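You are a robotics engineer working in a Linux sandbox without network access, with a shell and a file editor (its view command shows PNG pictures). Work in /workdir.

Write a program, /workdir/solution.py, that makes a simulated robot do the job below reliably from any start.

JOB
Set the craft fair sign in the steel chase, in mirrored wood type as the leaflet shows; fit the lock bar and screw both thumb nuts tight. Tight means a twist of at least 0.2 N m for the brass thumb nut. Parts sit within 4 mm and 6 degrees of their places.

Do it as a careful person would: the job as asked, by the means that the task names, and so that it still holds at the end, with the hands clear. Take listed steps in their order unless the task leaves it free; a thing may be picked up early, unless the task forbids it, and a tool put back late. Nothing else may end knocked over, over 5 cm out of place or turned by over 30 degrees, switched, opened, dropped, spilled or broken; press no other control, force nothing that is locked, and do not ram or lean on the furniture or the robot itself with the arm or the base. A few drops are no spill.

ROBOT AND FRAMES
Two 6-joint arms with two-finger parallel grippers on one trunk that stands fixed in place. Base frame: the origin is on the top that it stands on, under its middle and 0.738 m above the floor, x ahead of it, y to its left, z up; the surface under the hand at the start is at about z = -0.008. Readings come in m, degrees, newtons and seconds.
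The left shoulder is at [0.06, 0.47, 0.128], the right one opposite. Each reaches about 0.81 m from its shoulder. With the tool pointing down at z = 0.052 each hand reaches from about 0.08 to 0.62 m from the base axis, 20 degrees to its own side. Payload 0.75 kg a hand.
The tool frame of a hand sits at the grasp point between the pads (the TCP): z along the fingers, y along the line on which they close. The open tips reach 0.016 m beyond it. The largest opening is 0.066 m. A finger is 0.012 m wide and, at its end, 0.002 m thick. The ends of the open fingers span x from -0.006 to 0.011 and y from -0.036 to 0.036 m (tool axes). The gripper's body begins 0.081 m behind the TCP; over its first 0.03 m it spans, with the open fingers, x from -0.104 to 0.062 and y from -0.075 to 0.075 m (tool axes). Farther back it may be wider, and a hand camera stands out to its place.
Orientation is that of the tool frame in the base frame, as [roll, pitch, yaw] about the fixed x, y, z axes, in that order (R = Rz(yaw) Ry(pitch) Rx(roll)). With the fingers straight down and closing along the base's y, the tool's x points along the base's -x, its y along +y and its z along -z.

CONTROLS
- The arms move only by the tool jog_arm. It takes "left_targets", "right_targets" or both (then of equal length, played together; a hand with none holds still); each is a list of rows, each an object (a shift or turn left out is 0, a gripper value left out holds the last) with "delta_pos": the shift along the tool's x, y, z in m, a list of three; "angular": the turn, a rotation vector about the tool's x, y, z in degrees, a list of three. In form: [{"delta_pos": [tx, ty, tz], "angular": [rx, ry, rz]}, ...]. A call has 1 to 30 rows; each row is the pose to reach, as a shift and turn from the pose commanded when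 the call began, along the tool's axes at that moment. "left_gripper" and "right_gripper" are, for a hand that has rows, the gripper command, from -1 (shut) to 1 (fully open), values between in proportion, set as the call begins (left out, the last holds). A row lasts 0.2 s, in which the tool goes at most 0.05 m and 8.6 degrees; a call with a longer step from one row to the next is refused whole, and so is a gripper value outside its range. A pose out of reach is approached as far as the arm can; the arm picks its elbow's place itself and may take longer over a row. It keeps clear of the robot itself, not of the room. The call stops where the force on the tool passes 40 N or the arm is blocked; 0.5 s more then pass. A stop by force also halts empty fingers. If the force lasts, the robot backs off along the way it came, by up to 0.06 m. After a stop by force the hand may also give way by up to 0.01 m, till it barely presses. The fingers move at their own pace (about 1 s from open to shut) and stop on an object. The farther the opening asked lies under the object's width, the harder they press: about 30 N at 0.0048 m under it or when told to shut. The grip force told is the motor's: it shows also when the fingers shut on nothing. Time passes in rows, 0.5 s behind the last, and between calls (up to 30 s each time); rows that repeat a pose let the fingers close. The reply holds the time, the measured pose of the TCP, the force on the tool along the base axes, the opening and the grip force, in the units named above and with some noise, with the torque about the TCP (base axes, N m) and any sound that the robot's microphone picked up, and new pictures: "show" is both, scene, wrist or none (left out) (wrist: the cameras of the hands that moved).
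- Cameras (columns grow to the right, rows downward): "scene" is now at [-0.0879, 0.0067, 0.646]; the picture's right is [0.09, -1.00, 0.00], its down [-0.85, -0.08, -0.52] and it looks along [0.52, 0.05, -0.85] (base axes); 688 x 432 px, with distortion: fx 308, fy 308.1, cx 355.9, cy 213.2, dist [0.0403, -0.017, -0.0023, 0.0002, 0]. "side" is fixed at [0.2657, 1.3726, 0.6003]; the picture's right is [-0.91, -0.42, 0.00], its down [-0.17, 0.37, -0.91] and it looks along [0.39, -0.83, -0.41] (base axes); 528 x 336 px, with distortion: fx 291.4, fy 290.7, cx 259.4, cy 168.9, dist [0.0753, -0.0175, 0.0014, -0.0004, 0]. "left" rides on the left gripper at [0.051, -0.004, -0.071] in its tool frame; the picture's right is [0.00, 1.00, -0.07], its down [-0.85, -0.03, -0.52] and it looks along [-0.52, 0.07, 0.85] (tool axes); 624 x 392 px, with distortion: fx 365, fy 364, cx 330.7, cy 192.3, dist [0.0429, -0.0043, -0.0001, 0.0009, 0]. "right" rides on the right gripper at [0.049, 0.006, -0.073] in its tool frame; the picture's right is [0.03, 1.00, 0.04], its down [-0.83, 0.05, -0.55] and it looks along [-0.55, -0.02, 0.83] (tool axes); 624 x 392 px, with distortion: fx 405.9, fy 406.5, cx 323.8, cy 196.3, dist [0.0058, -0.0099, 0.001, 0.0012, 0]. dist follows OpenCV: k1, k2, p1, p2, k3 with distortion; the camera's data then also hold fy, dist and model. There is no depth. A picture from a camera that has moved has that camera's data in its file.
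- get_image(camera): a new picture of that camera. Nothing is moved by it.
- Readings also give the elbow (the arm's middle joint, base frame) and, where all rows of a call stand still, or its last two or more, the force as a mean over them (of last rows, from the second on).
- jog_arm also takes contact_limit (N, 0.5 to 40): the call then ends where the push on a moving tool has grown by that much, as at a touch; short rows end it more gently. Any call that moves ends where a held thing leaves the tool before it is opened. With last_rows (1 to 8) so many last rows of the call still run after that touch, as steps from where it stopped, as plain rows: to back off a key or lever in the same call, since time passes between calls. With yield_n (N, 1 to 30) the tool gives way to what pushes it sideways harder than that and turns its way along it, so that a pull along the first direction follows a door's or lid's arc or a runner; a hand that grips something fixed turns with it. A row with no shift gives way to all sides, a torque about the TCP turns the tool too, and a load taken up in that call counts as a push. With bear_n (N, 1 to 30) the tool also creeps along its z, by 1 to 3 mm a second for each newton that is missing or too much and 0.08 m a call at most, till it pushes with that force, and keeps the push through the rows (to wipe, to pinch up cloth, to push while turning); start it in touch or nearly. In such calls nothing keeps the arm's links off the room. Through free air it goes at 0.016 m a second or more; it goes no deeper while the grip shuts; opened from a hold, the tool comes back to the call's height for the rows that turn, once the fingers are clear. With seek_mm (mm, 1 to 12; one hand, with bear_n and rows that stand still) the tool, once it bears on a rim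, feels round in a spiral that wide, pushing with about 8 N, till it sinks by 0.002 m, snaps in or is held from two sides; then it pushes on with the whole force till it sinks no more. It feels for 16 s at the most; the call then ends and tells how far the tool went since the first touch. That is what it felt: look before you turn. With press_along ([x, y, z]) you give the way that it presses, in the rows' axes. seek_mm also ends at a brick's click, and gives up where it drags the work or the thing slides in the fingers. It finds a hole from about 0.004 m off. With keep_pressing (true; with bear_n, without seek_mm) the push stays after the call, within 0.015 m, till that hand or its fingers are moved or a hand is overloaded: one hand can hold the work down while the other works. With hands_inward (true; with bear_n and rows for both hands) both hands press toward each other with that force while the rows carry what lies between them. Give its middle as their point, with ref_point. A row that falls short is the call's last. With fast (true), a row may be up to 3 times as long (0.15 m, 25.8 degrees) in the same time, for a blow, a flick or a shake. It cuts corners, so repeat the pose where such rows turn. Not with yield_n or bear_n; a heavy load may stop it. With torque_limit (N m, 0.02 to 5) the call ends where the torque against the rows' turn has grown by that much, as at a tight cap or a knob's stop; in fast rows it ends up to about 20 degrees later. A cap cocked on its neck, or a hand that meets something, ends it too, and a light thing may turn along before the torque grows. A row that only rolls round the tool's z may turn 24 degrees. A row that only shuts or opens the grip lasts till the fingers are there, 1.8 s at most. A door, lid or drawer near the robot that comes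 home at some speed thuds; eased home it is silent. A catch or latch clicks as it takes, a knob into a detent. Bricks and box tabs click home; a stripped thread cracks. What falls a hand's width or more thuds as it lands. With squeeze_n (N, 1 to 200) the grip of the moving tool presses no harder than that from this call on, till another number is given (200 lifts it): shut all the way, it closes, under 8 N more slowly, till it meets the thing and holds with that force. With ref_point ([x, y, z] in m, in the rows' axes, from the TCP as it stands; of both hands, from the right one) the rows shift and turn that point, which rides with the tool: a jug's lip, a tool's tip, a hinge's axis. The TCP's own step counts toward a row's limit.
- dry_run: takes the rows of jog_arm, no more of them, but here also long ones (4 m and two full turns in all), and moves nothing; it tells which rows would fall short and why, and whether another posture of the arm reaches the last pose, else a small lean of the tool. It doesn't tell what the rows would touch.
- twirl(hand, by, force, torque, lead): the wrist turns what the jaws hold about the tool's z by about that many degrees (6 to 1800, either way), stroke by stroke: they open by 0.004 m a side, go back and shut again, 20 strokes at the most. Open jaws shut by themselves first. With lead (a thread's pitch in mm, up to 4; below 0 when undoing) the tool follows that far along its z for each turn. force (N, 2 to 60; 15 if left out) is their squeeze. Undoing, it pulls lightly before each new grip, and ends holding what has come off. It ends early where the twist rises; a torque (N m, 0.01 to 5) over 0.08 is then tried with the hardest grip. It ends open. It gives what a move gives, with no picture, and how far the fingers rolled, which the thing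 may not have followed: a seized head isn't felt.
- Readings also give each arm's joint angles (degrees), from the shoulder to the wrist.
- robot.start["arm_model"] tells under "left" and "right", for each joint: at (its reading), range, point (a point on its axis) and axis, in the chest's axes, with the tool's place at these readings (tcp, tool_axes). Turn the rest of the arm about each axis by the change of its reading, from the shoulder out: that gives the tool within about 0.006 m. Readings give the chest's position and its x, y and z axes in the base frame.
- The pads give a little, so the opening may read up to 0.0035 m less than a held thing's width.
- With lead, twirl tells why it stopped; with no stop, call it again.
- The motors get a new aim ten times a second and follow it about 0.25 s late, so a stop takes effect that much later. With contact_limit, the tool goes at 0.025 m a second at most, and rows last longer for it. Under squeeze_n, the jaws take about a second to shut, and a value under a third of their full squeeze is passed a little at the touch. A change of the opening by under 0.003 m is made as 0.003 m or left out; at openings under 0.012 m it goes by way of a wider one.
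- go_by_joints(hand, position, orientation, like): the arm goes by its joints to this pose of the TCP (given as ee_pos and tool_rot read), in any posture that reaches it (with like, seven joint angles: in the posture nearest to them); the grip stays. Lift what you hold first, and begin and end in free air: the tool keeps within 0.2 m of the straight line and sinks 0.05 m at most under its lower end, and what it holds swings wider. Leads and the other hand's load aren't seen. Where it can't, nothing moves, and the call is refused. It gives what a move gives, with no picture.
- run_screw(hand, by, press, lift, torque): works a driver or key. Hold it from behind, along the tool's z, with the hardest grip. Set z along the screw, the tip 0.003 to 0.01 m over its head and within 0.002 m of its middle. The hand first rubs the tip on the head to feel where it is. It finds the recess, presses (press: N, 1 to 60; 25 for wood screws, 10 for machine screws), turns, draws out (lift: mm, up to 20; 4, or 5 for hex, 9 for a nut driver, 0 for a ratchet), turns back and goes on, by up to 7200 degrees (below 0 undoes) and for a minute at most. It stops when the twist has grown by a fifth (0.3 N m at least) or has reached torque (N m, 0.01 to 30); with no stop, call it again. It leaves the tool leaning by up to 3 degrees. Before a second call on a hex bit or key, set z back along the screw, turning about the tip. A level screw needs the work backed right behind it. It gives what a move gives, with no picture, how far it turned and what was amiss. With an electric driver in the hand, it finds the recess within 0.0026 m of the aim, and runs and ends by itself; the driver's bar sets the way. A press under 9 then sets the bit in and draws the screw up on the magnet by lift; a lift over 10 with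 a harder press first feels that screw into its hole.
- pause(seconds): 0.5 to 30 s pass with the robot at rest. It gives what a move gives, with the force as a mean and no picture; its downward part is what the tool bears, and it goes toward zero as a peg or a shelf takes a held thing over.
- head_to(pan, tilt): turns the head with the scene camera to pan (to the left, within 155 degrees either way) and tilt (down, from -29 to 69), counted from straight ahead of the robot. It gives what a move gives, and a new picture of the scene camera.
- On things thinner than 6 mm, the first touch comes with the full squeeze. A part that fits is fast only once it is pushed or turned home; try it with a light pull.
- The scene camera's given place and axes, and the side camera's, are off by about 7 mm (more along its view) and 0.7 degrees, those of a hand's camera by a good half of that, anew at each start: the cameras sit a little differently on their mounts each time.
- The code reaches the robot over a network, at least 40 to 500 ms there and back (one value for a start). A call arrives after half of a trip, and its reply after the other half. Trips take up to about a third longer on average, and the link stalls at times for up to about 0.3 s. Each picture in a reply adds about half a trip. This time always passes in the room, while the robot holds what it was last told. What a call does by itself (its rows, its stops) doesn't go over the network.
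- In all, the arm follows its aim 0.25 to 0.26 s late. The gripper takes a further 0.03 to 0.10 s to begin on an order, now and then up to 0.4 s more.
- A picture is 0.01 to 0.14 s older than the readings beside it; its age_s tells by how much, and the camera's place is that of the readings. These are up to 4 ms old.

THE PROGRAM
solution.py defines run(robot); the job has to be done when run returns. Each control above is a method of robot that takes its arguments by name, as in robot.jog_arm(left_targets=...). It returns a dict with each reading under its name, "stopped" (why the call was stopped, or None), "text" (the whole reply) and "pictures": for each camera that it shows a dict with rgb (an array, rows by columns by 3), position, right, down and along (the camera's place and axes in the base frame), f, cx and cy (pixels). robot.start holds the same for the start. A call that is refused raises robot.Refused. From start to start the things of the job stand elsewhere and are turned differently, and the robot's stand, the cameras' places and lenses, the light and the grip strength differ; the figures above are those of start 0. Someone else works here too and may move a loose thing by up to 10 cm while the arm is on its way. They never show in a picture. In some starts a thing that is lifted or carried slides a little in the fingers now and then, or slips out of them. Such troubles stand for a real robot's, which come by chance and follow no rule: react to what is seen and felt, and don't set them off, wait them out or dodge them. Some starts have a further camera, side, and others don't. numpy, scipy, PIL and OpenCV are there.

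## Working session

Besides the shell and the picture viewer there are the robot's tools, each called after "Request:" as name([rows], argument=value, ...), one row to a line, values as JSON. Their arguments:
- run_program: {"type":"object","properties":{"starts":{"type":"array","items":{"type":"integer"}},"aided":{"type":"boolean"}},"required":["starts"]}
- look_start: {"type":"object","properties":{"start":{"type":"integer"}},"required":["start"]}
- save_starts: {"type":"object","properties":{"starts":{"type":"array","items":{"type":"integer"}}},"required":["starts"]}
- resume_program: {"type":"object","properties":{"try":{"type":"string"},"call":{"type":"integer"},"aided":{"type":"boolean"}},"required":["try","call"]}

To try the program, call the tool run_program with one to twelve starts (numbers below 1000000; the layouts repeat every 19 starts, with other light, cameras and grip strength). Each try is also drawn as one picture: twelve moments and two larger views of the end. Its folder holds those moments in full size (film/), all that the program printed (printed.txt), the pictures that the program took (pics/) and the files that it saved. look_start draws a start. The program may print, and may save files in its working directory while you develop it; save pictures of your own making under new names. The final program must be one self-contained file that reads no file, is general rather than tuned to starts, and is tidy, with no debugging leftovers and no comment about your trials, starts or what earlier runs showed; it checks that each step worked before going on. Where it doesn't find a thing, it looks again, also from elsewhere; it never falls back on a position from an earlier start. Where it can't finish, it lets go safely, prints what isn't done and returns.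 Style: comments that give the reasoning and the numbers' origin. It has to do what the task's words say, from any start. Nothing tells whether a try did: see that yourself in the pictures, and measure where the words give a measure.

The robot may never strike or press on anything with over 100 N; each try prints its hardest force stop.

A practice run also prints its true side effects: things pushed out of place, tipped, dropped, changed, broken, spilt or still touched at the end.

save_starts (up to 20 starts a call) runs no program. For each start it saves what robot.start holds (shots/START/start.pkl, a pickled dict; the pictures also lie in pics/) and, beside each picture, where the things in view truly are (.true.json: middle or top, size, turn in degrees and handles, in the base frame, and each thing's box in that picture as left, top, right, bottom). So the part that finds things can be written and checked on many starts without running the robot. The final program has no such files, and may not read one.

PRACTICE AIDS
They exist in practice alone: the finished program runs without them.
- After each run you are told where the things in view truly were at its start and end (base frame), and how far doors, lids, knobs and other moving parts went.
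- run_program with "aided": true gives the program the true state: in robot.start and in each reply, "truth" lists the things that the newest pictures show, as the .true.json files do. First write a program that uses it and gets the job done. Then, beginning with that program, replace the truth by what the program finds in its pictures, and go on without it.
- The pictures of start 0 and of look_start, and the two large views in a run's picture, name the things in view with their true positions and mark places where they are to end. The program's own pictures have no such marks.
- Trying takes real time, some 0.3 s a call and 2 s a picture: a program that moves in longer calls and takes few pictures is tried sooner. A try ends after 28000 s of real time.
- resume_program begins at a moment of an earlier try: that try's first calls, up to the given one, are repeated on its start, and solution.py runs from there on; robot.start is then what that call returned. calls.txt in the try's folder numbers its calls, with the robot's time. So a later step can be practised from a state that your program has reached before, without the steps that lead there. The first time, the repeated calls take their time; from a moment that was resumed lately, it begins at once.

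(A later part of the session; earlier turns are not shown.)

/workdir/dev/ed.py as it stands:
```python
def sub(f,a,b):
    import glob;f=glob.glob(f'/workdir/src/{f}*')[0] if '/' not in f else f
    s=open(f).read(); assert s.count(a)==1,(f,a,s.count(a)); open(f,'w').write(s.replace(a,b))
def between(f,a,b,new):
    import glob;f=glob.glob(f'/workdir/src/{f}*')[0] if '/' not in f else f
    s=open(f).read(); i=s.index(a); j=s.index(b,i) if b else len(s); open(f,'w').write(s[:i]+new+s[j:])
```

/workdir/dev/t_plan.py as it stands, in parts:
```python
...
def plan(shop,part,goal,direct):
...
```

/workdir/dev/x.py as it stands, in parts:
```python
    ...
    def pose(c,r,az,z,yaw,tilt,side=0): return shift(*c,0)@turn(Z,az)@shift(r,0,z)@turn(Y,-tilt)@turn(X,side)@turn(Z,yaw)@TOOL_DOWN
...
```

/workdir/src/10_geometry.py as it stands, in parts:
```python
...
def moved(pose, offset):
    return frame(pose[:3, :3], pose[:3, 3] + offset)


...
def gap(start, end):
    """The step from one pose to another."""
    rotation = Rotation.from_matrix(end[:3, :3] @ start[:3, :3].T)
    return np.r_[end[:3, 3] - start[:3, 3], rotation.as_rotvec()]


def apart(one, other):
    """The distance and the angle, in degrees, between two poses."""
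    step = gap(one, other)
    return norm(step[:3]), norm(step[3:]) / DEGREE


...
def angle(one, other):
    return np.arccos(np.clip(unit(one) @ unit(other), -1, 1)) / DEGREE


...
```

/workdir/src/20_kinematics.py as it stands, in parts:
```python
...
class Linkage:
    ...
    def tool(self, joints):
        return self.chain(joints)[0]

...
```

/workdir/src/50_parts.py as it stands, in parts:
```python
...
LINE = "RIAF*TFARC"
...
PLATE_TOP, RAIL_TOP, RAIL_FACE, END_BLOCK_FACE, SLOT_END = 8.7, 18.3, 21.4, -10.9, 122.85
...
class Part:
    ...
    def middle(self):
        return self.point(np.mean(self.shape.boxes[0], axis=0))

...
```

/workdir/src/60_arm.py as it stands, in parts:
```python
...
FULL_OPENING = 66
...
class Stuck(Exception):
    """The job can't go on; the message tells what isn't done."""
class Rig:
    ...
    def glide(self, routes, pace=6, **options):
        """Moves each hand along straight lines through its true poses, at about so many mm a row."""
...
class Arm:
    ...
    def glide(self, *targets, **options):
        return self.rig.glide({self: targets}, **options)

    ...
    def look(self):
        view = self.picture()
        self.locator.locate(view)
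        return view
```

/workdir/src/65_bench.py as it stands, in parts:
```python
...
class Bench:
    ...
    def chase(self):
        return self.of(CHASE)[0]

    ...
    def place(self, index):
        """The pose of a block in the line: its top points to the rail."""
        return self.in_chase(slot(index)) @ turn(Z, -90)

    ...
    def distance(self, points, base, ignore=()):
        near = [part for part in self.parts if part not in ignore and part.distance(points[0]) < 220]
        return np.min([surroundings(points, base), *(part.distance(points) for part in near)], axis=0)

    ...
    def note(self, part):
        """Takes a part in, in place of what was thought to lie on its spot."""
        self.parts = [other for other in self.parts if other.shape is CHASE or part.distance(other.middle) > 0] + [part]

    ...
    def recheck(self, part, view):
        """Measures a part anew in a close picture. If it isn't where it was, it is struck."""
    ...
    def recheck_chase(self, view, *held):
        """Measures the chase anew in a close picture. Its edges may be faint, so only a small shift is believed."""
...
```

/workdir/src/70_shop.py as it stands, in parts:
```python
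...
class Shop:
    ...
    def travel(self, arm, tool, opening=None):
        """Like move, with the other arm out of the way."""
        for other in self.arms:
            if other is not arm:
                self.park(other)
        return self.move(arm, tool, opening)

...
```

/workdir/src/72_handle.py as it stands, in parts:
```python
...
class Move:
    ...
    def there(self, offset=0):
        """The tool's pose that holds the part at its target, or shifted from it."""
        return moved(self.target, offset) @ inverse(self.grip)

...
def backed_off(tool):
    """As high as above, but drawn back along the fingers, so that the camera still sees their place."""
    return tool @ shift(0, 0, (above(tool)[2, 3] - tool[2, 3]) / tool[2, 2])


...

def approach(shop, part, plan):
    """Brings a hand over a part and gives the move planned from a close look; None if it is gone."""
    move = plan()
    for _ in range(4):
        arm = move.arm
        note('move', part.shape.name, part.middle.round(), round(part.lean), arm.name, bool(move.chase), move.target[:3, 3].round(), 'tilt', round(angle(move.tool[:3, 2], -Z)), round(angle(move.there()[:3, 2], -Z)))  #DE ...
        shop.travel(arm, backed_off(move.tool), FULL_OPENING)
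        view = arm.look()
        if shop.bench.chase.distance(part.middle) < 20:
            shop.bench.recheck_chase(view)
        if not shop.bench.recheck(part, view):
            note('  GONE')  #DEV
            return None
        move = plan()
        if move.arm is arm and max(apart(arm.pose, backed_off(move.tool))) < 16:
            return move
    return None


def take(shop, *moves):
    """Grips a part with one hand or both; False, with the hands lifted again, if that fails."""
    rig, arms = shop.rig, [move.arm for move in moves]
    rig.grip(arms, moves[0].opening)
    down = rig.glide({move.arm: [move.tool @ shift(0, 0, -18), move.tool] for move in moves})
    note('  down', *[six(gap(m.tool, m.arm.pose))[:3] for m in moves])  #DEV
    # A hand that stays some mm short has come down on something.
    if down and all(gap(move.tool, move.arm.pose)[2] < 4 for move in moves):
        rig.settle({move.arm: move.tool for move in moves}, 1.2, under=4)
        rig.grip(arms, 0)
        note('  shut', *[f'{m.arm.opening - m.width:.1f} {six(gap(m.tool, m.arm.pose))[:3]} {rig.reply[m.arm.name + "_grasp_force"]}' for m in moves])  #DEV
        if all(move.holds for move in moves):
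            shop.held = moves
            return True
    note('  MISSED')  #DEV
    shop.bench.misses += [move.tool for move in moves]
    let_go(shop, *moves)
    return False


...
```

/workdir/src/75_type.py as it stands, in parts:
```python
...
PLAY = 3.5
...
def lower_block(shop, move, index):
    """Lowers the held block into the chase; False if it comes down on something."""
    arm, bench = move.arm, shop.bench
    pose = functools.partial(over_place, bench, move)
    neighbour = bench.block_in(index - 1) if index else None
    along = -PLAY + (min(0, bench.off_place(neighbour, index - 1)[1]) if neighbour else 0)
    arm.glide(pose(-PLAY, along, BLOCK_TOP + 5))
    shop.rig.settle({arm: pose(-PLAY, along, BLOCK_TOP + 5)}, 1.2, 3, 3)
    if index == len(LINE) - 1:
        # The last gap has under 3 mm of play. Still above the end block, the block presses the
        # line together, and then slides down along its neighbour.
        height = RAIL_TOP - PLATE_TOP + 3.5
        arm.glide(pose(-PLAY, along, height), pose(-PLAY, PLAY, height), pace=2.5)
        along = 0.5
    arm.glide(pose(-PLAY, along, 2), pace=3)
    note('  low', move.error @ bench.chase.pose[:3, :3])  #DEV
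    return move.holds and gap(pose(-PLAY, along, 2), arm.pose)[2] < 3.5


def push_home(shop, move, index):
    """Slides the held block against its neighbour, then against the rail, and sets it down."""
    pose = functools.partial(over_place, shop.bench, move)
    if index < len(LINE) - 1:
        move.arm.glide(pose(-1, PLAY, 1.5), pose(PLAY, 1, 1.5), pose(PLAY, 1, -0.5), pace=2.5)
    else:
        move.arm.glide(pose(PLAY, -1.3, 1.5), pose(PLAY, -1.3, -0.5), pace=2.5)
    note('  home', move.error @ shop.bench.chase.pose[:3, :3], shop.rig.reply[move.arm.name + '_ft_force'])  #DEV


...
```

```bash
cd /workdir && cp -r src /tmp/src_027 && python3 - <<'EOF'
exec(open('dev/ed.py').read())
between('72','def approach(shop, part, plan):','def take(shop','''def approach(shop, part, plan):
    """Brings a hand over a part and gives the move planned from a close look; None if it is gone."""
    move = plan()
    for attempt in range(4):
        arm, before = move.arm, copy.copy(part)
        note('move', part.shape.name, part.middle.round(), round(part.lean), arm.name, bool(move.chase), move.target[:3, 3].round(), 'tilt', round(angle(move.tool[:3, 2], -Z)), round(angle(move.there()[:3, 2], -Z)))  #DEV
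        shop.travel(arm, backed_off(move.tool), FULL_OPENING)
        view = arm.look()
        if shop.bench.chase.distance(part.middle) < 20:
            shop.bench.recheck_chase(view)
        if not shop.bench.recheck(part, view):
            note('  GONE')  #DEV
            return None
        if attempt and max(apart(before.pose, part.pose)) < 3:
            # Of two ways that are about as good, each may seem the better one from the other's place.
            move.tool = moved(move.tool, (part.middle - before.middle) * (1, 1, 0))
            return move
        move = plan()
        if move.arm is arm and max(apart(arm.pose, backed_off(move.tool))) < 16:
            return move
    return None


''')
sub('75','''        # line together, and then slides down along its neighbour.
        height = RAIL_TOP - PLATE_TOP + 3.5
        arm.glide(pose(-PLAY, along, height), pose(-PLAY, PLAY, height), pace=2.5)
''','''        # line together, and then slides down along its neighbour. An arm gives way round its
        # shoulder: the left one would drag the line 2 mm off the rail, so it aims that much nearer.
        height = RAIL_TOP - PLATE_TOP + 3.5
        arm.glide(pose(-PLAY, along, height), pose(2 * (arm.side > 0) - PLAY, PLAY, height), pace=2.5)
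''')
between('75','''    if index < len(LINE) - 1:
        move.arm.glide(pose(-1''','''    note('  home\'''','''    # Pressed together, the line creeps off the rail, so that is done only to close a gap.
    along = 1 if index < len(LINE) - 1 else -1.3
    closing = [pose(-1, PLAY, 1.5)] if along > 0 and move.error @ move.chase.pose[:3, 1] < -2 else []
    move.arm.glide(*closing, pose(PLAY, along, 1.5), pose(PLAY, along, -0.5), pace=2.5)
''')
sub('75','range(45)','range(60)')
sub('90','''            tight.append(side)
''','''            tight.append(side)
    if not all(shop.bench.line):
        raise Stuck("a block is not seen in its place behind the lock bar")
''')
EOF
cat src/10_geometry.py src/20_kinematics.py src/30_view.py src/40_locate.py
```

```text
# ------------------------------------------------------------------------------------------------
# Geometry
# ------------------------------------------------------------------------------------------------

X, Y, Z = np.eye(3)
DEGREE = np.pi / 180
norm, inverse = np.linalg.norm, np.linalg.inv


def frame(axes, origin):
    pose = np.eye(4)
    pose[:3, :3], pose[:3, 3] = axes, origin
    return pose


def shift(x, y, z):
    return frame(np.eye(3), (x, y, z))


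def spin(vector):
    return cv2.Rodrigues(np.array(vector, float))[0]


def turn(axis, degrees):
    return frame(spin(axis * degrees * DEGREE), 0)


def carry(pose, points):
    """Points given in a pose's own axes, in the frame that the pose is given in."""
    return np.asarray(points, float) @ pose[:3, :3].T + pose[:3, 3]


def moved(pose, offset):
    return frame(pose[:3, :3], pose[:3, 3] + offset)


def nudge(pose, step):
    """A step is a shift and a turn (radians) about the pose's own origin, in the parent's axes."""
    return frame(spin(step[3:6]) @ pose[:3, :3], pose[:3, 3] + step[:3])


def gap(start, end):
    """The step from one pose to another."""
    rotation = Rotation.from_matrix(end[:3, :3] @ start[:3, :3].T)
    return np.r_[end[:3, 3] - start[:3, 3], rotation.as_rotvec()]


def apart(one, other):
    """The distance and the angle, in degrees, between two poses."""
    step = gap(one, other)
    return norm(step[:3]), norm(step[3:]) / DEGREE


def unit(vectors):
    return vectors / np.maximum(norm(vectors, axis=-1, keepdims=True), 1e-12)


def angle(one, other):
    return np.arccos(np.clip(unit(one) @ unit(other), -1, 1)) / DEGREE


def aligned(pose, direction, wanted):
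    """The pose turned the shortest way about its origin so that a direction becomes another."""
    return nudge(pose, np.r_[0, 0, 0, unit(np.cross(direction, wanted)) * angle(direction, wanted) * DEGREE])


def box_distance(points, low, high):
    """How far points lie outside a box; negative inside."""
    beyond = np.maximum(low - points, points - high)
    return norm(np.maximum(beyond, 0), axis=-1) + np.minimum(beyond.max(axis=-1), 0)


def lattice(low, high, spacing):
    """Points that fill a box, its faces and corners included."""
    steps = [np.linspace(a, b, int(np.ceil((b - a) / spacing)) + 1) for a, b in zip(low, high)]
    return np.array(list(itertools.product(*steps)))


def sample_lines(lines, spacing):
    """Points along straight lines, clear of the corners, and the lines' directions there."""
    points, tangents = [], []
    for start, end in np.array(lines, float):
        count = max(1, int(norm(end - start) / spacing))
        points.append(np.linspace(start, end, count + 2)[1:-1])
        tangents.append(np.tile(unit(end - start), (count, 1)))
    return np.vstack(points), np.vstack(tangents)


def sample_circle(centre, radius, count):
    around = np.linspace(0, 2 * np.pi, count, endpoint=False)
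    outward = np.c_[np.cos(around), np.sin(around), np.zeros(count)]
    return centre + radius * outward, np.cross(Z, outward)
# ------------------------------------------------------------------------------------------------
# The arms' build
# ------------------------------------------------------------------------------------------------

# Link lengths as robot.start["arm_model"] gives them. Joints are counted from the shoulder out
# (waist, shoulder, elbow, forearm roll, wrist pitch, hand roll) and are in degrees.
UPPER_ARM = np.array([59.55, 0, 300])
FOREARM = 300
HAND = 199.7
# Inside the joints' ranges, and clear of the straight elbow and wrist, where the arm locks up.
JOINT_LOW = np.array([-165, -60, 30, -120, 20, -165])
JOINT_HIGH = np.array([165, 65, 165, 120, 119, 165])


class Linkage:
    """The ideal arm in the robot's base frame. Side is 1 for the left arm, -1 for the right."""

    def __init__(self, side):
        self.sense = -side
        self.shoulder = np.array([60, 470 * side, 128.0])

    def chain(self, joints):
        """The tool's pose, and each joint's axis and a point on it."""
        roll = self.sense * Z
        links = zip(joints, (roll, Y, Y, roll, Y, roll), (0 * Z, UPPER_ARM, FOREARM * Z, 0 * Z, 0 * Z, HAND * Z))
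        rotation, place, axes, pivots = np.eye(3), self.shoulder, [], []
        for joint, axis, link in links:
            axes.append(rotation @ axis)
            pivots.append(place)
            rotation = rotation @ spin(axis * joint * DEGREE)
            place = place + rotation @ link
        return frame(rotation, place), np.array(axes), np.array(pivots)

    def tool(self, joints):
        return self.chain(joints)[0]

    def joints(self, tool):
        """The joints for a pose, elbow up. A pose out of reach gives a straight elbow."""
        wrist = tool[:3, 3] - HAND * tool[:3, 2] - self.shoulder
        upper, crank = norm(UPPER_ARM), np.arctan2(UPPER_ARM[0], UPPER_ARM[2])
        bend = np.arccos(np.clip((wrist @ wrist - upper**2 - FOREARM**2) / (2 * upper * FOREARM), -1, 1))
        lean = np.arctan2(norm(wrist[:2]), wrist[2])
        lean -= np.arctan2(FOREARM * np.sin(bend), upper + FOREARM * np.cos(bend))
        waist = np.arctan2(wrist[1], wrist[0])
        rest = (spin(Z * waist) @ spin(Y * (lean + bend))).T @ tool[:3, :3]
        return np.degrees([
            self.sense * waist, lean - crank, bend + crank,
            self.sense * np.arctan2(rest[1, 2], rest[0, 2]),
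            np.arccos(np.clip(rest[2, 2], -1, 1)),
            self.sense * np.arctan2(rest[2, 1], -rest[2, 0])])

    def loads(self, joints):
        """The torque of the arm's weight on each joint in N m, with some 8 N for each link."""
        tool, axes, pivots = self.chain(joints)
        ends = np.vstack([pivots[1:4], tool[:3, 3]])
        levers = (ends[1:] + ends[:-1])[:, None] / 2 - pivots
        carried = np.arange(6) <= np.array([[1], [2], [4]])
        return ((np.cross(levers, -0.008 * Z) * axes).sum(axis=2) * carried).sum(axis=0)

    @staticmethod
    def friction(joints):
        """How far each joint sags from its command, and how far it trails it when it moves.

        Both are read minus commanded angles, fitted to the level reach of the two links in m.
        """
        upper = (spin(Y * joints[1] * DEGREE) @ UPPER_ARM)[0] / 1000
        fore = FOREARM / 1000 * np.sin((joints[1] + joints[2]) * DEGREE)
        sag = np.array([0, 2.8 * upper + 2.1 * fore, 1.4 * fore, 0, 0, 0])
        trail = np.array([0.18, 0.2 + 1.9 * abs(upper + fore / 2), 0.43, 0.17, 0.25, 0.17])
        return sag, trail


def joint_room(joints):
    """How many degrees are left to the nearest limit; negative beyond it."""
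    return min((joints - JOINT_LOW).min(), (JOINT_HIGH - joints).min())
# ------------------------------------------------------------------------------------------------
# Pictures, and fitting outlines to them
# ------------------------------------------------------------------------------------------------

# A finger in the tool frame, from its outline in the hand's pictures: the end of its pad runs
# between these two x at z = TIP, and its edges lead back from there in these directions.
TIP = 16
PAD_X = (-2.03, 7.62)
PAD_MIDDLE = sum(PAD_X) / 2
TIP_THICKNESS = 2.62
INNER_EDGE = np.array([-0.362, 0.101, -1])
OUTER_EDGE = np.array([0.2, 0.437, -1])


def finger_corners(opening, side):
    """The corners of one finger's outline as its camera sees it, from the outer edge to the inner."""
    outer = np.array([PAD_X[1], opening / 2 + TIP_THICKNESS, TIP])
    inner = np.array([PAD_X[0], opening / 2, TIP])
    corners = [outer + 30 * OUTER_EDGE, outer, outer - TIP_THICKNESS * Y, inner, inner + 40 * INNER_EDGE]
    return np.array(corners) * (1, side, 1)


def pick(image, pixels):
    """The image's values at an array of pixels (rows x columns x 2)."""
    pixels = pixels.astype(np.float32)
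    return cv2.remap(image, pixels[..., 0], pixels[..., 1], cv2.INTER_LINEAR)


def disc(size):
    return cv2.getStructuringElement(cv2.MORPH_ELLIPSE, (size, size))


class View:
    """A picture of a hand's camera, freed of distortion, with the readings that came with it."""

    def __init__(self, picture, reading, opening):
        self.reading, self.opening = reading, opening
        self.focal = np.array([picture["f"], picture.get("fy", picture["f"])])
        self.centre = np.array([picture["cx"], picture["cy"]])
        lens = np.vstack([np.c_[np.diag(self.focal), self.centre], Z])
        distortion = np.array(picture.get("dist", np.zeros(5)), float)
        raw = np.asarray(picture["rgb"], np.float32)
        self.rgb = cv2.undistort(raw, lens, distortion)
        inside = cv2.undistort(np.ones_like(raw[..., 0]), lens, distortion) > 0.99
        self.free = cv2.erode(inside.astype(np.uint8), disc(7), borderValue=0)
        axes = Rotation.from_matrix(np.c_[picture["right"], picture["down"], picture["along"]]).as_matrix()
        # In the tool frame at first, and in the board's once the picture has been located.
        self.camera = inverse(reading) @ frame(axes, 1000 * np.array(picture["position"]))

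    @property
    def eye(self):
        return self.camera[:3, 3]

    def tint(self):
        """The logarithms of green and of blue over red, which light and shade leave alone."""
        logarithm = np.log(cv2.GaussianBlur(self.rgb, (0, 0), 1.5) + 4)
        return logarithm[..., 1:] - logarithm[..., :1]

    def showing(self, rgb):
        """The same view with another image."""
        view = copy.copy(self)
        view.rgb = rgb.astype(np.float32)
        return view

    def project(self, points):
        local = (points - self.eye) @ self.camera[:3, :3]
        return local[..., :2] / np.maximum(local[..., 2:], 1) * self.focal + self.centre

    def rays(self, pixels):
        flat = (np.asarray(pixels) - self.centre) / self.focal
        return flat @ self.camera[:3, :2].T + self.camera[:3, 2]

    def hit(self, pixels, height):
        """Where the pixels' rays meet a level plane."""
        rays = self.rays(pixels)
        return self.eye + rays * (height - self.eye[2]) / np.minimum(rays[..., 2:], -1e-3)

    def at(self, image, points):
        return pick(image, self.project(np.atleast_2d(points))[:, None])[:, 0]

    def shows(self, points):
        return self.at(self.free, points) > 0

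    def mask_fingers(self):
        """Takes the fingers out of the free part of the picture; the camera is in the tool frame."""
        for side in (1, -1):
            corners = self.project(finger_corners(self.opening, side))
            corners[0] += 900 * unit(corners[0] - corners[1])
            corners[-1] += 900 * unit(corners[-1] - corners[-2])
            cv2.fillPoly(self.free, [corners.round().astype(np.int32)], 0)
            cv2.polylines(self.free, [corners.round().astype(np.int32)], True, 0, 9)

    def profiles(self, points, tangents, offsets):
        """The picture across an outline: its pixels, their normals (to its right) and the colours."""
        pixels = self.project(points)
        along = unit(self.project(points + 0.1 * tangents) - pixels)
        normals = along[:, ::-1] * (-1, 1)
        across = pixels[:, None] + offsets[:, None] * normals[:, None]
        return pixels, normals, np.mean([pick(self.rgb, across + k * along[:, None]) for k in (-1.5, 0, 1.5)], axis=0)

    def edges(self, points, tangents, rising, reach):
        """The best edge within so many pixels of each point: its pixel, normal and weight (0 to 1).

        Where rising is set, the picture has to get brighter toward the right of the outline.
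        """
        offsets = np.arange(-reach - 2, reach + 2.01, 0.5)
        pixels, normals, colours = self.profiles(points, tangents, offsets)
        change = 2 * gaussian_filter1d(colours, 1.6, axis=1, order=1, mode="nearest")
        steep = np.where(rising[:, None], change.sum(axis=2) / np.sqrt(3), norm(change, axis=2))
        merit = steep * np.exp(-0.5 * (offsets / reach) ** 2) * (abs(offsets) <= reach)
        merit *= pick(self.free, pixels[:, None] + offsets[:, None] * normals[:, None])
        offset, height = best_peaks(offsets, steep, merit)
        # At middle grey, grain makes steps of up to 1.5 levels a pixel, and from 6 on an edge counts
        # in full. In the shade less will do.
        height = height * 130 / (30 + np.clip(colours.mean(axis=(1, 2)), 0, 100))
        return pixels + offset[:, None] * normals, normals, np.clip((height - 1.5) / 4.5, 0, 1)

    def pulls(self, points, pixels, normals):
        """How many pixels points lie off their edges, and the pixels that a shift of 1 mm makes up."""
        local = (points - self.eye) @ self.camera[:3, :3]
        scaled = normals * self.focal
        slope = np.c_[scaled, -(scaled * local[:, :2]).sum(axis=1) / local[:, 2]] / local[:, 2:]
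        return ((pixels - self.project(points)) * normals).sum(axis=1), slope @ self.camera[:3, :3].T


def best_peaks(offsets, curves, merit):
    """The place and height of each curve's peak of greatest merit; the height is 0 if it has none."""
    left, middle, right = curves[:, :-2], curves[:, 1:-1], curves[:, 2:]
    merit = merit[:, 1:-1] * ((middle >= left) & (middle >= right))
    best = np.arange(len(curves)), merit.argmax(axis=1)
    between = (left - right)[best] / np.minimum((left - 2 * middle + right)[best], -1e-6) / 2
    place = offsets[best[1] + 1] + np.clip(between, -0.5, 0.5) * (offsets[1] - offsets[0])
    return place, middle[best] * (merit[best] > 0)


def robust_step(errors, slopes, weights, softness, stiffness, drift):
    """A least-squares step that gives little say to errors beyond softness (Cauchy weights).

    Stiffness holds the unknowns to their first guess, from which they have drifted so far. Returns
    the step and the information in the errors. Neighbouring points share their errors, so each
    counts as if it were three times as rough as it is.
    """
    step = np.zeros(len(drift))
    for _ in range(5):
        say = weights / (softness**2 + (errors - slopes @ step) ** 2) / 9
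        information = (slopes.T * say) @ slopes
        step = np.linalg.solve(information + stiffness, (slopes.T * say) @ errors - stiffness @ drift)
    return step, information


def camera_mount(views):
    """The camera's true pose in the tool frame, from the outline of the open fingers, if it fits.

    The given pose is off by some 4 mm and a third of a degree. The views have to show different
    things behind the fingers: in their upper quartile only the fingers stay dark and colourless.
    The first steps go by colour alone, as a lit facet of a finger makes an edge in the brightness.
    """
    stack = views[0].showing(np.percentile([view.rgb for view in views], 75, axis=0))
    colour = np.percentile([np.ptp(cv2.blur(view.rgb, (3, 3)), axis=2) for view in views], 75, axis=0)
    coloured = np.dstack(3 * [200 * np.clip(colour / np.median(colour), 0.25, 0.6)])
    given = stack.camera
    lines = []
    for side in (1, -1):
        corners = finger_corners(stack.opening, side)
        lines += [corners[k:k + 2][::side] for k in (0, 2, 3)]
    points, tangents = sample_lines(lines, 1.4)
    stiffness = np.diag(np.repeat([4, 0.3 * DEGREE], 3) ** -2.0)
    for reach in (60, 40, 30, 20, 12, 8, 5, 3, 2, 2):
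        view = stack.showing(coloured) if reach > 3 else stack
        pixels, normals, weights = view.edges(points, tangents, np.ones(len(points), bool), reach)
        errors, slopes = view.pulls(points, pixels, normals)
        slopes = -np.c_[slopes, np.cross(points - view.eye, slopes)]
        step, _ = robust_step(errors, slopes, weights, reach / 8, stiffness, gap(given, view.camera))
        stack.camera = nudge(stack.camera, step)
    note('mount', six(gap(given, stack.camera)), np.mean(weights * (abs(errors) < 1)) / np.mean(stack.shows(points)), np.median(abs(errors[weights > .5])))  #DEV
    return stack.camera if np.sum(weights * (abs(errors) < 1)) > 0.85 * np.sum(stack.shows(points)) else None
# ------------------------------------------------------------------------------------------------
# Where a hand truly is
# ------------------------------------------------------------------------------------------------

# The work board: half its size, half the size of its blue face, and the pitch of the grid, which
# has a crossing in the middle. The table lies one board's thickness lower.
BOARD = np.array([170, 430])
BLUE_FACE = np.array([164, 424])
PITCH = 50
TABLE = -12
# Blue over red (see View.tint) is over 0.35 on the board and under 0.15 on steel.
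BLUE = 0.25


def blue_mask(view):
    return ((view.tint[..., 1] > BLUE) & (view.tint[..., 0] > 0) & (view.rgb[..., 2] > 25)) * view.free


def grid_pixels(view):
    """Pixels in the middle of thin bright lines on blue, and the lines' directions."""
    blue = cv2.erode(blue_mask(view), disc(11)) > 0
    if not blue.any():
        return np.zeros((2, 0, 2))
    light = np.log(cv2.GaussianBlur(view.rgb @ np.float32([0.4, 0.45, 0.15]), (0, 0), 1.5) + 3)
    dx, dy = (cv2.Sobel(light, -1, *order, scale=1 / 8) for order in ((1, 0), (0, 1)))
    dxx, dxy, dyy = (cv2.Sobel(light, -1, *order, scale=1 / 4) for order in ((2, 0), (1, 1), (0, 2)))
    across = np.arctan2(cv2.GaussianBlur(-2 * dxy, (0, 0), 1), cv2.GaussianBlur(dyy - dxx, (0, 0), 1)) / 2
    nx, ny = np.cos(across), np.sin(across)
    bend = dxx * nx * nx + 2 * dxy * nx * ny + dyy * ny * ny
    crest = -(dx * nx + dy * ny) / np.minimum(bend, -1e-9)
    ridge = blue & (bend < -3.5 * np.median(abs(bend[blue]))) & (abs(crest) < 0.6)
    _, labels, sizes, _ = cv2.connectedComponentsWithStats(ridge.astype(np.uint8))
    ridge &= (sizes[:, 2:4].max(axis=1) >= 12)[labels]
    normals = np.c_[nx[ridge], ny[ridge]]
    return np.argwhere(ridge)[:, ::-1] + crest[ridge, None] * normals, normals[:, ::-1] * (-1, 1)


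class Locator:
    """Turns an arm's readings into true poses: a Kalman filter that each picture corrects.

    Its state is the board's place (x, y, z, turn), each joint's offset, each joint's give under
    load, a fixed step in the tool frame, and a local step for what these leave over, which fades
    as the hand moves on.
    """

    PLACE, OFFSETS, GIVE, FIXED, LOCAL = slice(0, 4), slice(4, 10), slice(10, 16), slice(16, 22), slice(22, 28)
    SPREAD = np.r_[60, 60, 8, 5 * DEGREE, [2.2] * 6, 0.01, 0.12, 0.25, 0.6, 0.6, 0.01,
                   np.repeat([1, 0.3 * DEGREE, 0.9, 0.25 * DEGREE], 3)]

    def __init__(self, linkage):
        self.linkage = linkage
        self.state = np.zeros(len(self.SPREAD))
        # Till it has been seen, the board is taken to lie in the middle of what the arms reach.
        self.state[:2] = 370, 100
        self.covariance = None
        self.mount, self.calibrated = None, False
        self.last_reading = np.eye(4)

    @property
    def base(self):
        """The pose of the robot's base frame."""
        return self._base(self.state)

    def _base(self, state):
        return inverse(frame(spin(Z * state[self.PLACE][3]), state[self.PLACE][:3]))

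    def _kept(self, reading):
        distance, degrees = apart(self.last_reading, reading)
        return 0.98 * np.exp(-distance / 200 - degrees / 90)

    def true_pose(self, reading, state=None):
        state = self.state if state is None else state
        joints = self.linkage.joints(reading)
        actual = joints + state[self.OFFSETS] + state[self.GIVE] * self.linkage.loads(joints)
        # Out of reach the ideal arm falls short of the reading; that remainder is kept.
        remainder = inverse(self.linkage.tool(joints)) @ reading
        tool = self._base(state) @ self.linkage.tool(actual) @ nudge(remainder, state[self.FIXED])
        return nudge(tool, self._kept(reading) * state[self.LOCAL])

    def reading_for(self, pose):
        reading = inverse(self.base) @ pose
        for _ in range(3):
            reading = reading @ inverse(self.true_pose(reading)) @ pose
        return reading

    def _slopes(self, reading):
        pose = self.true_pose(reading)
        steps = [gap(pose, self.true_pose(reading, self.state + change)) for change in np.diag(self.SPREAD / 100)]
        return np.transpose(steps) * 100 / self.SPREAD

    def _forget(self, views):
        """The joints are off by degrees, but so that the fingertips are off by millimetres only."""
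        slopes = np.vstack([self._slopes(view.reading)[:3] for view in views])
        slopes[:, self.PLACE] = 0
        self.covariance = np.linalg.inv(np.diag(self.SPREAD**-2.0) + slopes.T @ slopes / (7**2 * len(views)))

    def calibrate(self, views):
        """Locates views taken with open fingers; True if that worked.

        The first time, the camera's mount and the board have to be found in them.
        """
        if not self.calibrated:
            if len(views) < 3 or (mount := camera_mount(views)) is None:
                return False
            self.mount = mount
            for view in views:
                view.camera = self.mount
                view.mask_fingers()
            views = sorted(views, key=lambda view: -blue_mask(view).sum(dtype=int))
            self._forget(views)
            located = [view for view in views if self.locate(view)]
            if len(located) < 2:
                return False
            # So far the origin is just some crossing of the grid. The edges of the blue face tell which.
            self.state[:3] = carry(inverse(self.base), self._middle(located))
            self._forget(views)
            self.calibrated = True
        for view in 2 * views:
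            self.locate(view)
        return True

    @staticmethod
    def _middle(views):
        places, votes = [], []
        for view in views:
            rows, columns = 6 * np.argwhere(view.free[::6, ::6]).T
            places.append(view.hit(np.c_[columns, rows], 0)[:, :2])
            # Parts hide some of the board, so what isn't blue counts for less.
            votes.append(np.where(blue_mask(view)[rows, columns], 1, -0.5))
        places, votes = np.vstack(places), np.concatenate(votes)
        crossings = lattice((-300, -600, 0), (300, 600, 0), PITCH)
        return max(crossings, key=lambda middle: votes[(abs(places - middle[:2]) < BLUE_FACE).all(axis=1)].sum())

    def locate(self, view):
        """Gives the view its camera's true pose and learns from it; False if it shows no grid."""
        kept = self._kept(view.reading)
        self.last_reading = view.reading
        self.state[self.LOCAL] *= kept
        self.covariance[self.LOCAL] *= kept
        self.covariance[:, self.LOCAL] *= kept
        self.covariance[self.LOCAL, self.LOCAL] += (1 - kept**2) * np.diag(self.SPREAD[self.LOCAL] ** 2)

        view.camera = self.mount
        view.mask_fingers()
        expected, slopes = self.true_pose(view.reading), self._slopes(view.reading)
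        doubt = slopes @ self.covariance @ slopes.T
        found = self._match_grid(view, expected, doubt)
        if found:
            tool, information = found
            gain = self.covariance @ slopes.T
            for _ in range(3):
                self.state += gain @ np.linalg.solve(doubt, gap(self.true_pose(view.reading), tool))
            self.covariance -= gain @ information @ np.linalg.solve(np.eye(6) + doubt @ information, gain.T)
            self.covariance = (self.covariance + self.covariance.T) / 2
        view.camera = self.true_pose(view.reading) @ self.mount
        return bool(found)

    def _match_grid(self, view, expected, doubt):
        """The tool's pose that puts the lines in the picture on the grid, and how sure it is."""
        pixels, along = grid_pixels(view)
        if len(pixels) < 60:
            return None
        view.camera = expected @ self.mount
        across = abs(view.hit(pixels + along, 0) - view.hit(pixels, 0))[:, :2].argmin(axis=1)
        stiffness = np.linalg.inv(doubt)

        def refine(tool, hold, softnesses):
            for softness in softnesses:
                view.camera = tool @ self.mount
                points = view.hit(pixels, 0)
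                points += np.eye(3)[across] * (PITCH * np.round(points / PITCH) - points)
                normals = unit(view.project(points + np.eye(3)[1 - across]) - view.project(points))[:, ::-1] * (-1, 1)
                errors, slopes = view.pulls(points, pixels, normals)
                slopes = -np.c_[slopes, np.cross(points - tool[:3, 3], slopes)]
                step, information = robust_step(errors, slopes, 1, softness, hold, gap(expected, tool))
                tool = nudge(tool, step)
            return tool, information, np.mean(abs(errors) < 1.2)

        tool = nudge(expected, self._coarse_step(view, expected, doubt, pixels, across))
        tool = refine(tool, np.linalg.inv(4 * doubt + np.diag([900, 900, 0, 0, 0, 0])), (6, 3, 1))[0]
        cells = [moved(tool, cell) for cell in lattice((-PITCH, -PITCH, 0), (PITCH, PITCH, 0), PITCH)]

        def surprise(pose):
            return gap(expected, pose) @ stiffness @ gap(expected, pose)

        tool, information, share = refine(min(cells, key=surprise), stiffness, (0.7, 0.5))
        return (tool, information) if share > 0.6 and surprise(tool) < 100 else None

    @staticmethod
    def _coarse_step(view, expected, doubt, pixels, across):
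        """Tries many tilts and heights and keeps that at which the lines repeat best at the pitch."""
        steps = np.random.default_rng(0).multivariate_normal(np.zeros(6), 1.5 * doubt, 800)
        steps[:, :2] = 0
        rotations = Rotation.from_rotvec(steps[:, 3:]).as_matrix()
        some = slice(None, None, 1 + len(pixels) // 250)
        eyes = (rotations @ (view.eye - expected[:3, 3]) + expected[:3, 3] + steps[:, :3])[..., None]
        rays = rotations @ view.rays(pixels[some]).T
        places = (eyes - rays * eyes[:, 2:] / rays[:, 2:])[:, :2]
        beats = (np.exp(2j * np.pi * places / PITCH) * np.eye(2)[across[some]].T).sum(axis=2)
        best = abs(beats).sum(axis=1).argmax()
        return np.r_[-np.angle(beats[best]) * PITCH / (2 * np.pi), steps[best, 2:]]
```

```bash
cd /workdir && cat src/50_parts.py
```

```text
# ------------------------------------------------------------------------------------------------
# The parts
# ------------------------------------------------------------------------------------------------

# The line as the leaflet shows it, from left to right with the rail at the top. Type reads
# backward, so it prints CRAFT * FAIR. The leaflet's steps (FAIR, flower, CRAFT) run the same way.
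LINE = "RIAF*TFARC"

# All sizes below are measured in close pictures. A set is larger or smaller by some percent as a
# whole; that scale is measured on the chase.
BLOCK_LENGTH, BLOCK_WOOD, BLOCK_TOP = 34, 19.5, 22
BLOCK_WIDTHS = {"R": 26.5, "I": 13.15, "A": 28.3, "F": 20.85, "*": 31.2, "T": 22.7, "C": 24.6}
# In the chase's frame x points to the rail and y to the start of the line.
CHASE_HALF = (39.65, 181.3)
PLATE_TOP, RAIL_TOP, RAIL_FACE, END_BLOCK_FACE, SLOT_END = 8.7, 18.3, 21.4, -10.9, 122.85
STUD_X, STUD_Y, STUD_TOP, STUD_RADIUS = -24.35, 162.5, 31.15, 3
BAR_HALF, BAR_TOP, BAR_HOLE = (10.42, 179.45), 11.3, 3.3
# The nut's width is over the ridges of its knurl; its radius is that of the mean outline. It stands
# on a plain boss.
NUT_WIDTH, NUT_RADIUS, NUT_TOP, NUT_HOLE, BOSS_RADIUS, BOSS_TOP = 23.3, 11.25, 15, 3.08, 7.7, 4.5


def arc(middle, radii, first, last):
    return [(middle + radii[0] * np.cos(a), radii[1] * np.sin(a)) for a in np.radians(np.linspace(first, last, 17))]


def petals():
    petal = ((-30, 8.4), (-19, 11.1), (-12, 12.7), (-5, 13.7), (5, 13.7), (12, 12.7), (19, 11.1))
    return [(-r * np.sin((a + k) * DEGREE), r * np.cos((a + k) * DEGREE)) for k in range(0, 360, 60) for a, r in petal]


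# The raised, mirrored signs, y toward the letter's top: rims run anticlockwise, holes clockwise.
GLYPHS = {
    "R": [[(11.2, 14.5), (-2, 14.5), (-5.2, 14), (-7.9, 12.3), (-9.7, 9.4), (-10.1, 5.2), (-9.5, 2.2), (-7.9, -0.3),
           (-4.8, -2.7), (-11.1, -14.5), (-5.6, -14.5), (0.1, -3.4), (6.3, -3.4), (6.3, -14.5), (11.2, -14.5)],
          [(-4, 9), (-1.4, 10), (6.3, 10), (6.3, 1.2), (-2, 1.2), (-4.4, 2.8), (-5.1, 6.1)]],
    "I": [[(3.65, 14.5), (-3.65, 14.5), (-3.65, -14.5), (3.65, -14.5)]],
    "A": [[(3, 14.5), (-3, 14.5), (-12.1, -14.5), (-7.1, -14.5), (-4.9, -7), (4.9, -7), (7.1, -14.5), (12.1, -14.5)],
          [(0, 9.7), (3.7, -2.5), (-3.7, -2.5)]],
    "F": [[(8.3, 14.5), (-8.3, 14.5), (-8.3, 10), (3.8, 10), (3.8, 0.8), (-7.9, 0.8), (-7.9, -3.7), (3.8, -3.7),
           (3.8, -14.5), (8.3, -14.5)]],
    "*": [petals()],
    "T": [[(9.3, 14.5), (-9.3, 14.5), (-9.3, 10), (-2.3, 10), (-2.3, -14.5), (2.3, -14.5), (2.3, 10), (9.3, 10)]],
    "C": [arc(-0.65, (11.1, 14.8), -152.6, 152.6) + arc(-0.65, (6.7, 10.3), 150, -150)],
}


def box_lines(low, high, eye):
    """The edges of a box that belong to a face turned to the eye."""
    bounds = np.array([low, high], float)
    facing = np.array([eye < bounds[0], eye > bounds[1]])
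    lines = []
    for along, one, other in ((0, 1, 2), (1, 2, 0), (2, 0, 1)):
        for i, j in itertools.product((0, 1), repeat=2):
            if facing[i, one] or facing[j, other]:
                line = bounds.copy()
                line[:, one], line[:, other] = bounds[i, one], bounds[j, other]
                lines.append(line)
    return lines


def join_outlines(plain, dark=()):
    """Points, tangents, and whether it is dark to their left, of both kinds of sampled outlines."""
    points, tangents = (np.vstack(column) for column in zip(*plain, *dark))
    return points, tangents, np.arange(len(points)) >= sum(len(piece[0]) for piece in plain)


class Block:
    """Like the other shapes, it has its origin in the middle of its underside.

    Grips are the lines along which the fingers may close, each with the width there. Let go at a
    lean of up to rights_itself degrees, a part falls flat: that is well short of its tipping point.
    """

    def __init__(self, sign):
        self.sign, self.width = sign, BLOCK_WIDTHS[sign]
        self.name = "flower" if sign == "*" else f"letter {sign}"
        self.ways = (0, 180) if sign in "I*" else (0,)
        self.high = np.array([self.width / 2, BLOCK_LENGTH / 2, BLOCK_WOOD])
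        self.low = self.high * (-1, -1, 0)
        self.boxes = [(self.low, self.high + (BLOCK_TOP - BLOCK_WOOD) * Z)]
        self.grips = (Y, BLOCK_LENGTH), (X, self.width)
        self.rights_itself = np.arctan2(self.width, BLOCK_TOP) / DEGREE - 10
        loops = [np.c_[loop, np.zeros(len(loop))] for loop in GLYPHS[sign]]
        self.rim, self.tangents = sample_lines([(loop[k - 1], loop[k]) for loop in loops for k in range(len(loop))], 1.2)
        self.print = np.zeros((400, 400), np.uint8)
        cv2.fillPoly(self.print, [(10 * loop[:, :2] + 200).round().astype(np.int32) for loop in loops], 1)

    def inked(self, points):
        cells = np.clip(10 * points[..., :2] + 200.5, 0, 399).astype(int)
        return self.print[cells[..., 1], cells[..., 0]]

    def outline(self, eye):
        # The sign's walls are dark too: where one faces the eye, the wood begins at its foot.
        wall = (np.cross(self.tangents, Z) * (eye - self.rim)).sum(axis=1) > 0
        sign = self.rim + np.outer(np.where(wall, BLOCK_WOOD, BLOCK_TOP), Z), self.tangents
        legible = unit(eye - BLOCK_TOP * Z)[2] > 0.35
        return join_outlines([sample_lines(box_lines(self.low, self.high, eye), 2.5)], [sign] * int(legible))


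class Chase:
    name = "chase"
    boxes = [np.array(box) for box in (
        ((-CHASE_HALF[0], -CHASE_HALF[1], 0), (*CHASE_HALF, PLATE_TOP)),
        ((RAIL_FACE, -CHASE_HALF[1], 0), (*CHASE_HALF, RAIL_TOP)),
        ((END_BLOCK_FACE, SLOT_END, 0), (*CHASE_HALF, RAIL_TOP)),
        ((END_BLOCK_FACE, -CHASE_HALF[1], 0), (CHASE_HALF[0], -SLOT_END, RAIL_TOP)),
        *(((STUD_X - STUD_RADIUS, y - STUD_RADIUS, 0), (STUD_X + STUD_RADIUS, y + STUD_RADIUS, STUD_TOP))
          for y in (STUD_Y, -STUD_Y)))]

    @staticmethod
    def outline(eye):
        x, y = CHASE_HALF
        top = [(x, 0), (x, y), (END_BLOCK_FACE, y), (END_BLOCK_FACE, SLOT_END), (RAIL_FACE, SLOT_END), (RAIL_FACE, 0)]
        plate = [(-x, 0), (-x, y), (END_BLOCK_FACE, y)]
        half = np.array([((*a, z), (*b, z)) for path, z in ((top, RAIL_TOP), (plate, PLATE_TOP))
                         for a, b in zip(path, path[1:])])
        return join_outlines([sample_lines([*half, *(half * (1, -1, 1))], 3)])


class Bar:
    """The bar, with its origin so far along it from its middle."""

    name = "lock bar"
    grips = (X, 2 * BAR_HALF[0]), (Z, BAR_TOP)
    rights_itself = 52

    def __init__(self, origin):
        self.low = np.array([-BAR_HALF[0], -BAR_HALF[1] - origin, 0])
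        self.high = np.array([BAR_HALF[0], BAR_HALF[1] - origin, BAR_TOP])
        self.boxes = [(self.low, self.high)]
        self.holes = STUD_Y - origin, -STUD_Y - origin

    def outline(self, eye):
        mouths = [np.array([0, y, BAR_TOP * (eye[2] > 0)]) for y in self.holes]
        holes = [sample_circle(mouth, BAR_HOLE, 24) for mouth in mouths if abs(unit(eye - mouth)[2]) > 0.4]
        return join_outlines([sample_lines(box_lines(self.low, self.high, eye), 3)], holes)


class Nut:
    name = "thumb nut"
    boxes = [np.array([(-NUT_RADIUS, -NUT_RADIUS, 0), (NUT_RADIUS, NUT_RADIUS, NUT_TOP)])]
    grips = [(turn(Z, yaw)[:3, 0], NUT_WIDTH) for yaw in range(0, 180, 30)]
    rights_itself = 22

    @staticmethod
    def outline(eye):
        steep = unit(eye - NUT_TOP / 2 * Z)[2]
        top, bottom = (sample_circle(z * Z, NUT_RADIUS, 40) for z in (NUT_TOP, BOSS_TOP))
        holes = [sample_circle(NUT_TOP * (steep > 0) * Z, NUT_HOLE, 20)] * int(abs(steep) > 0.5)
        if steep > 0.5:
            return join_outlines([top], holes)

        def half(circle, side):
            return tuple(column[side * circle[0][:, :2] @ eye[:2] > 0] for column in circle)

        # Otherwise little but its silhouette stands out.
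        aside = NUT_RADIUS * unit(np.cross(Z, eye))
        flanks = sample_lines([(side + BOSS_TOP * Z, side + NUT_TOP * Z) for side in (aside, -aside)], 1.2 + 5 * steep**2)
        rims = [half(top, 1 if steep < 0 else -1), half(sample_circle(0 * Z, BOSS_RADIUS, 28), -1 if -0.5 < steep < 0 else 1)]
        return join_outlines([flanks, *rims, half(bottom, -1 if steep < -0.5 else 1)], holes)


BLOCKS = {sign: Block(sign) for sign in GLYPHS}
CHASE, BAR, BAR_END, NUT = Chase(), Bar(0), Bar(STUD_Y), Nut()


@dataclass(eq=False)
class Part:
    """A shape at a pose. Support is the share of its outline that the pictures bore out.

    Of an unread block only the wood has been seen, and on which side its sign is. Of a packed one
    only the sign counts, as its neighbours hide its edges.
    """

    shape: object
    pose: np.ndarray
    scale: float
    support: float = 0
    unread: bool = False
    packed: bool = False

    def point(self, nominal):
        return carry(self.pose, self.scale * np.array(nominal))

    @property
    def middle(self):
        return self.point(np.mean(self.shape.boxes[0], axis=0))

    @property
    def face(self):
        """The middle of its top."""
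        return self.point(self.shape.boxes[0][1] * Z)

    def body(self, spacing=1000):
        """Points that fill its main box; just the corners if no spacing is given."""
        return self.point(lattice(*self.shape.boxes[0], spacing))

    @property
    def lean(self):
        return angle(self.pose[:3, 2], Z)

    def legible(self, view):
        return isinstance(self.shape, Block) and not self.unread and unit(view.eye - self.face) @ self.pose[:3, 2] > 0.6

    def showing(self, views):
        return [view for view in views if view.shows(self.body(10)).mean() > 0.7 and unit(view.eye - self.middle)[2] > 0.3]

    def distance(self, points):
        local = carry(inverse(self.pose), points)
        return np.min([box_distance(local, self.scale * low, self.scale * high) for low, high in self.shape.boxes], axis=0)

    def outline(self, view):
        """The part of its outline that lies in the free part of a picture."""
        points, tangents, rising = self.shape.outline(carry(inverse(self.pose), view.eye) / self.scale)
        shown = view.shows(self.point(points)) & ~np.where(rising, self.unread, self.packed)
        return self.point(points[shown]), tangents[shown] @ self.pose[:3, :3].T, rising[shown]


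# How far a part may be from its first guess: along and about (degrees) its own axes, and in scale.
LYING = (10, 10, 0, 0, 0, 10, 0)
ON_SIDE = (0, 10, 10, 10, 0, 0, 0)
ON_END = (10, 0, 10, 0, 10, 0, 0)
UPRIGHT = (10, 10, 5, 0, 0, 10, 0)
STEADY = (4, 4, 4, 4, 4, 4, 0)
LOOSE = (10, 10, 10, 15, 15, 15, 0)
ON_STUD = (0.4, 0.4, 4, 1, 1, 0.2, 0)
RESIZED = (10, 10, 0, 0, 0, 10, 0.05)


def fit(part, views, freedom=LYING, reaches=(3, 2, 1, 0.7)):
    """The part moved till its outline lies on the pictures' edges, sought within reaches (mm)."""
    guess, part = part, replace(part, support=0)
    axes = np.eye(7)
    axes[:6, :6] = np.kron(np.eye(2), part.pose[:3, :3])
    spread = np.maximum(freedom, 1e-5) * np.repeat([1, DEGREE, 1], (3, 3, 1))
    stiffness = axes / spread**2 @ axes.T
    for reach in reaches:
        rows = []
        for view in views:
            points, tangents, rising = part.outline(view)
            if len(points) < 12:
                continue
            within = max(2, round(reach * view.focal[0] / np.median(norm(points - view.eye, axis=1))))
            pixels, normals, weights = view.edges(points, tangents, rising, within)
            errors, slopes = view.pulls(points, pixels, normals)
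            levers = points - part.pose[:3, 3]
            slopes = np.c_[slopes, np.cross(levers, slopes), (levers * slopes).sum(axis=1)]
            rows.append(np.c_[weights, errors / within, slopes / within])
        if not rows:
            return replace(guess, support=0)
        rows = np.vstack(rows)
        weights, errors, slopes = rows[:, 0], rows[:, 1], rows[:, 2:]
        drift = np.r_[gap(guess.pose, part.pose), part.scale - guess.scale]
        step, _ = robust_step(errors, slopes, weights, 0.2, stiffness, drift)
        support = np.mean(weights * np.exp(-((errors - slopes @ step) / 0.5) ** 2))
        part = replace(part, pose=nudge(part.pose, step), scale=part.scale + step[6], support=support)
    return part


def best(parts):
    return max(parts, key=lambda part: part.support, default=None)


def distinct(parts, distance, merit=lambda part: part.support):
    """The best of each group of parts that lie on one spot."""
    kept = []
    for part in sorted(parts, key=merit, reverse=True):
        if all(norm(part.middle - other.middle) > distance for other in kept):
            kept.append(part)
    return kept
```

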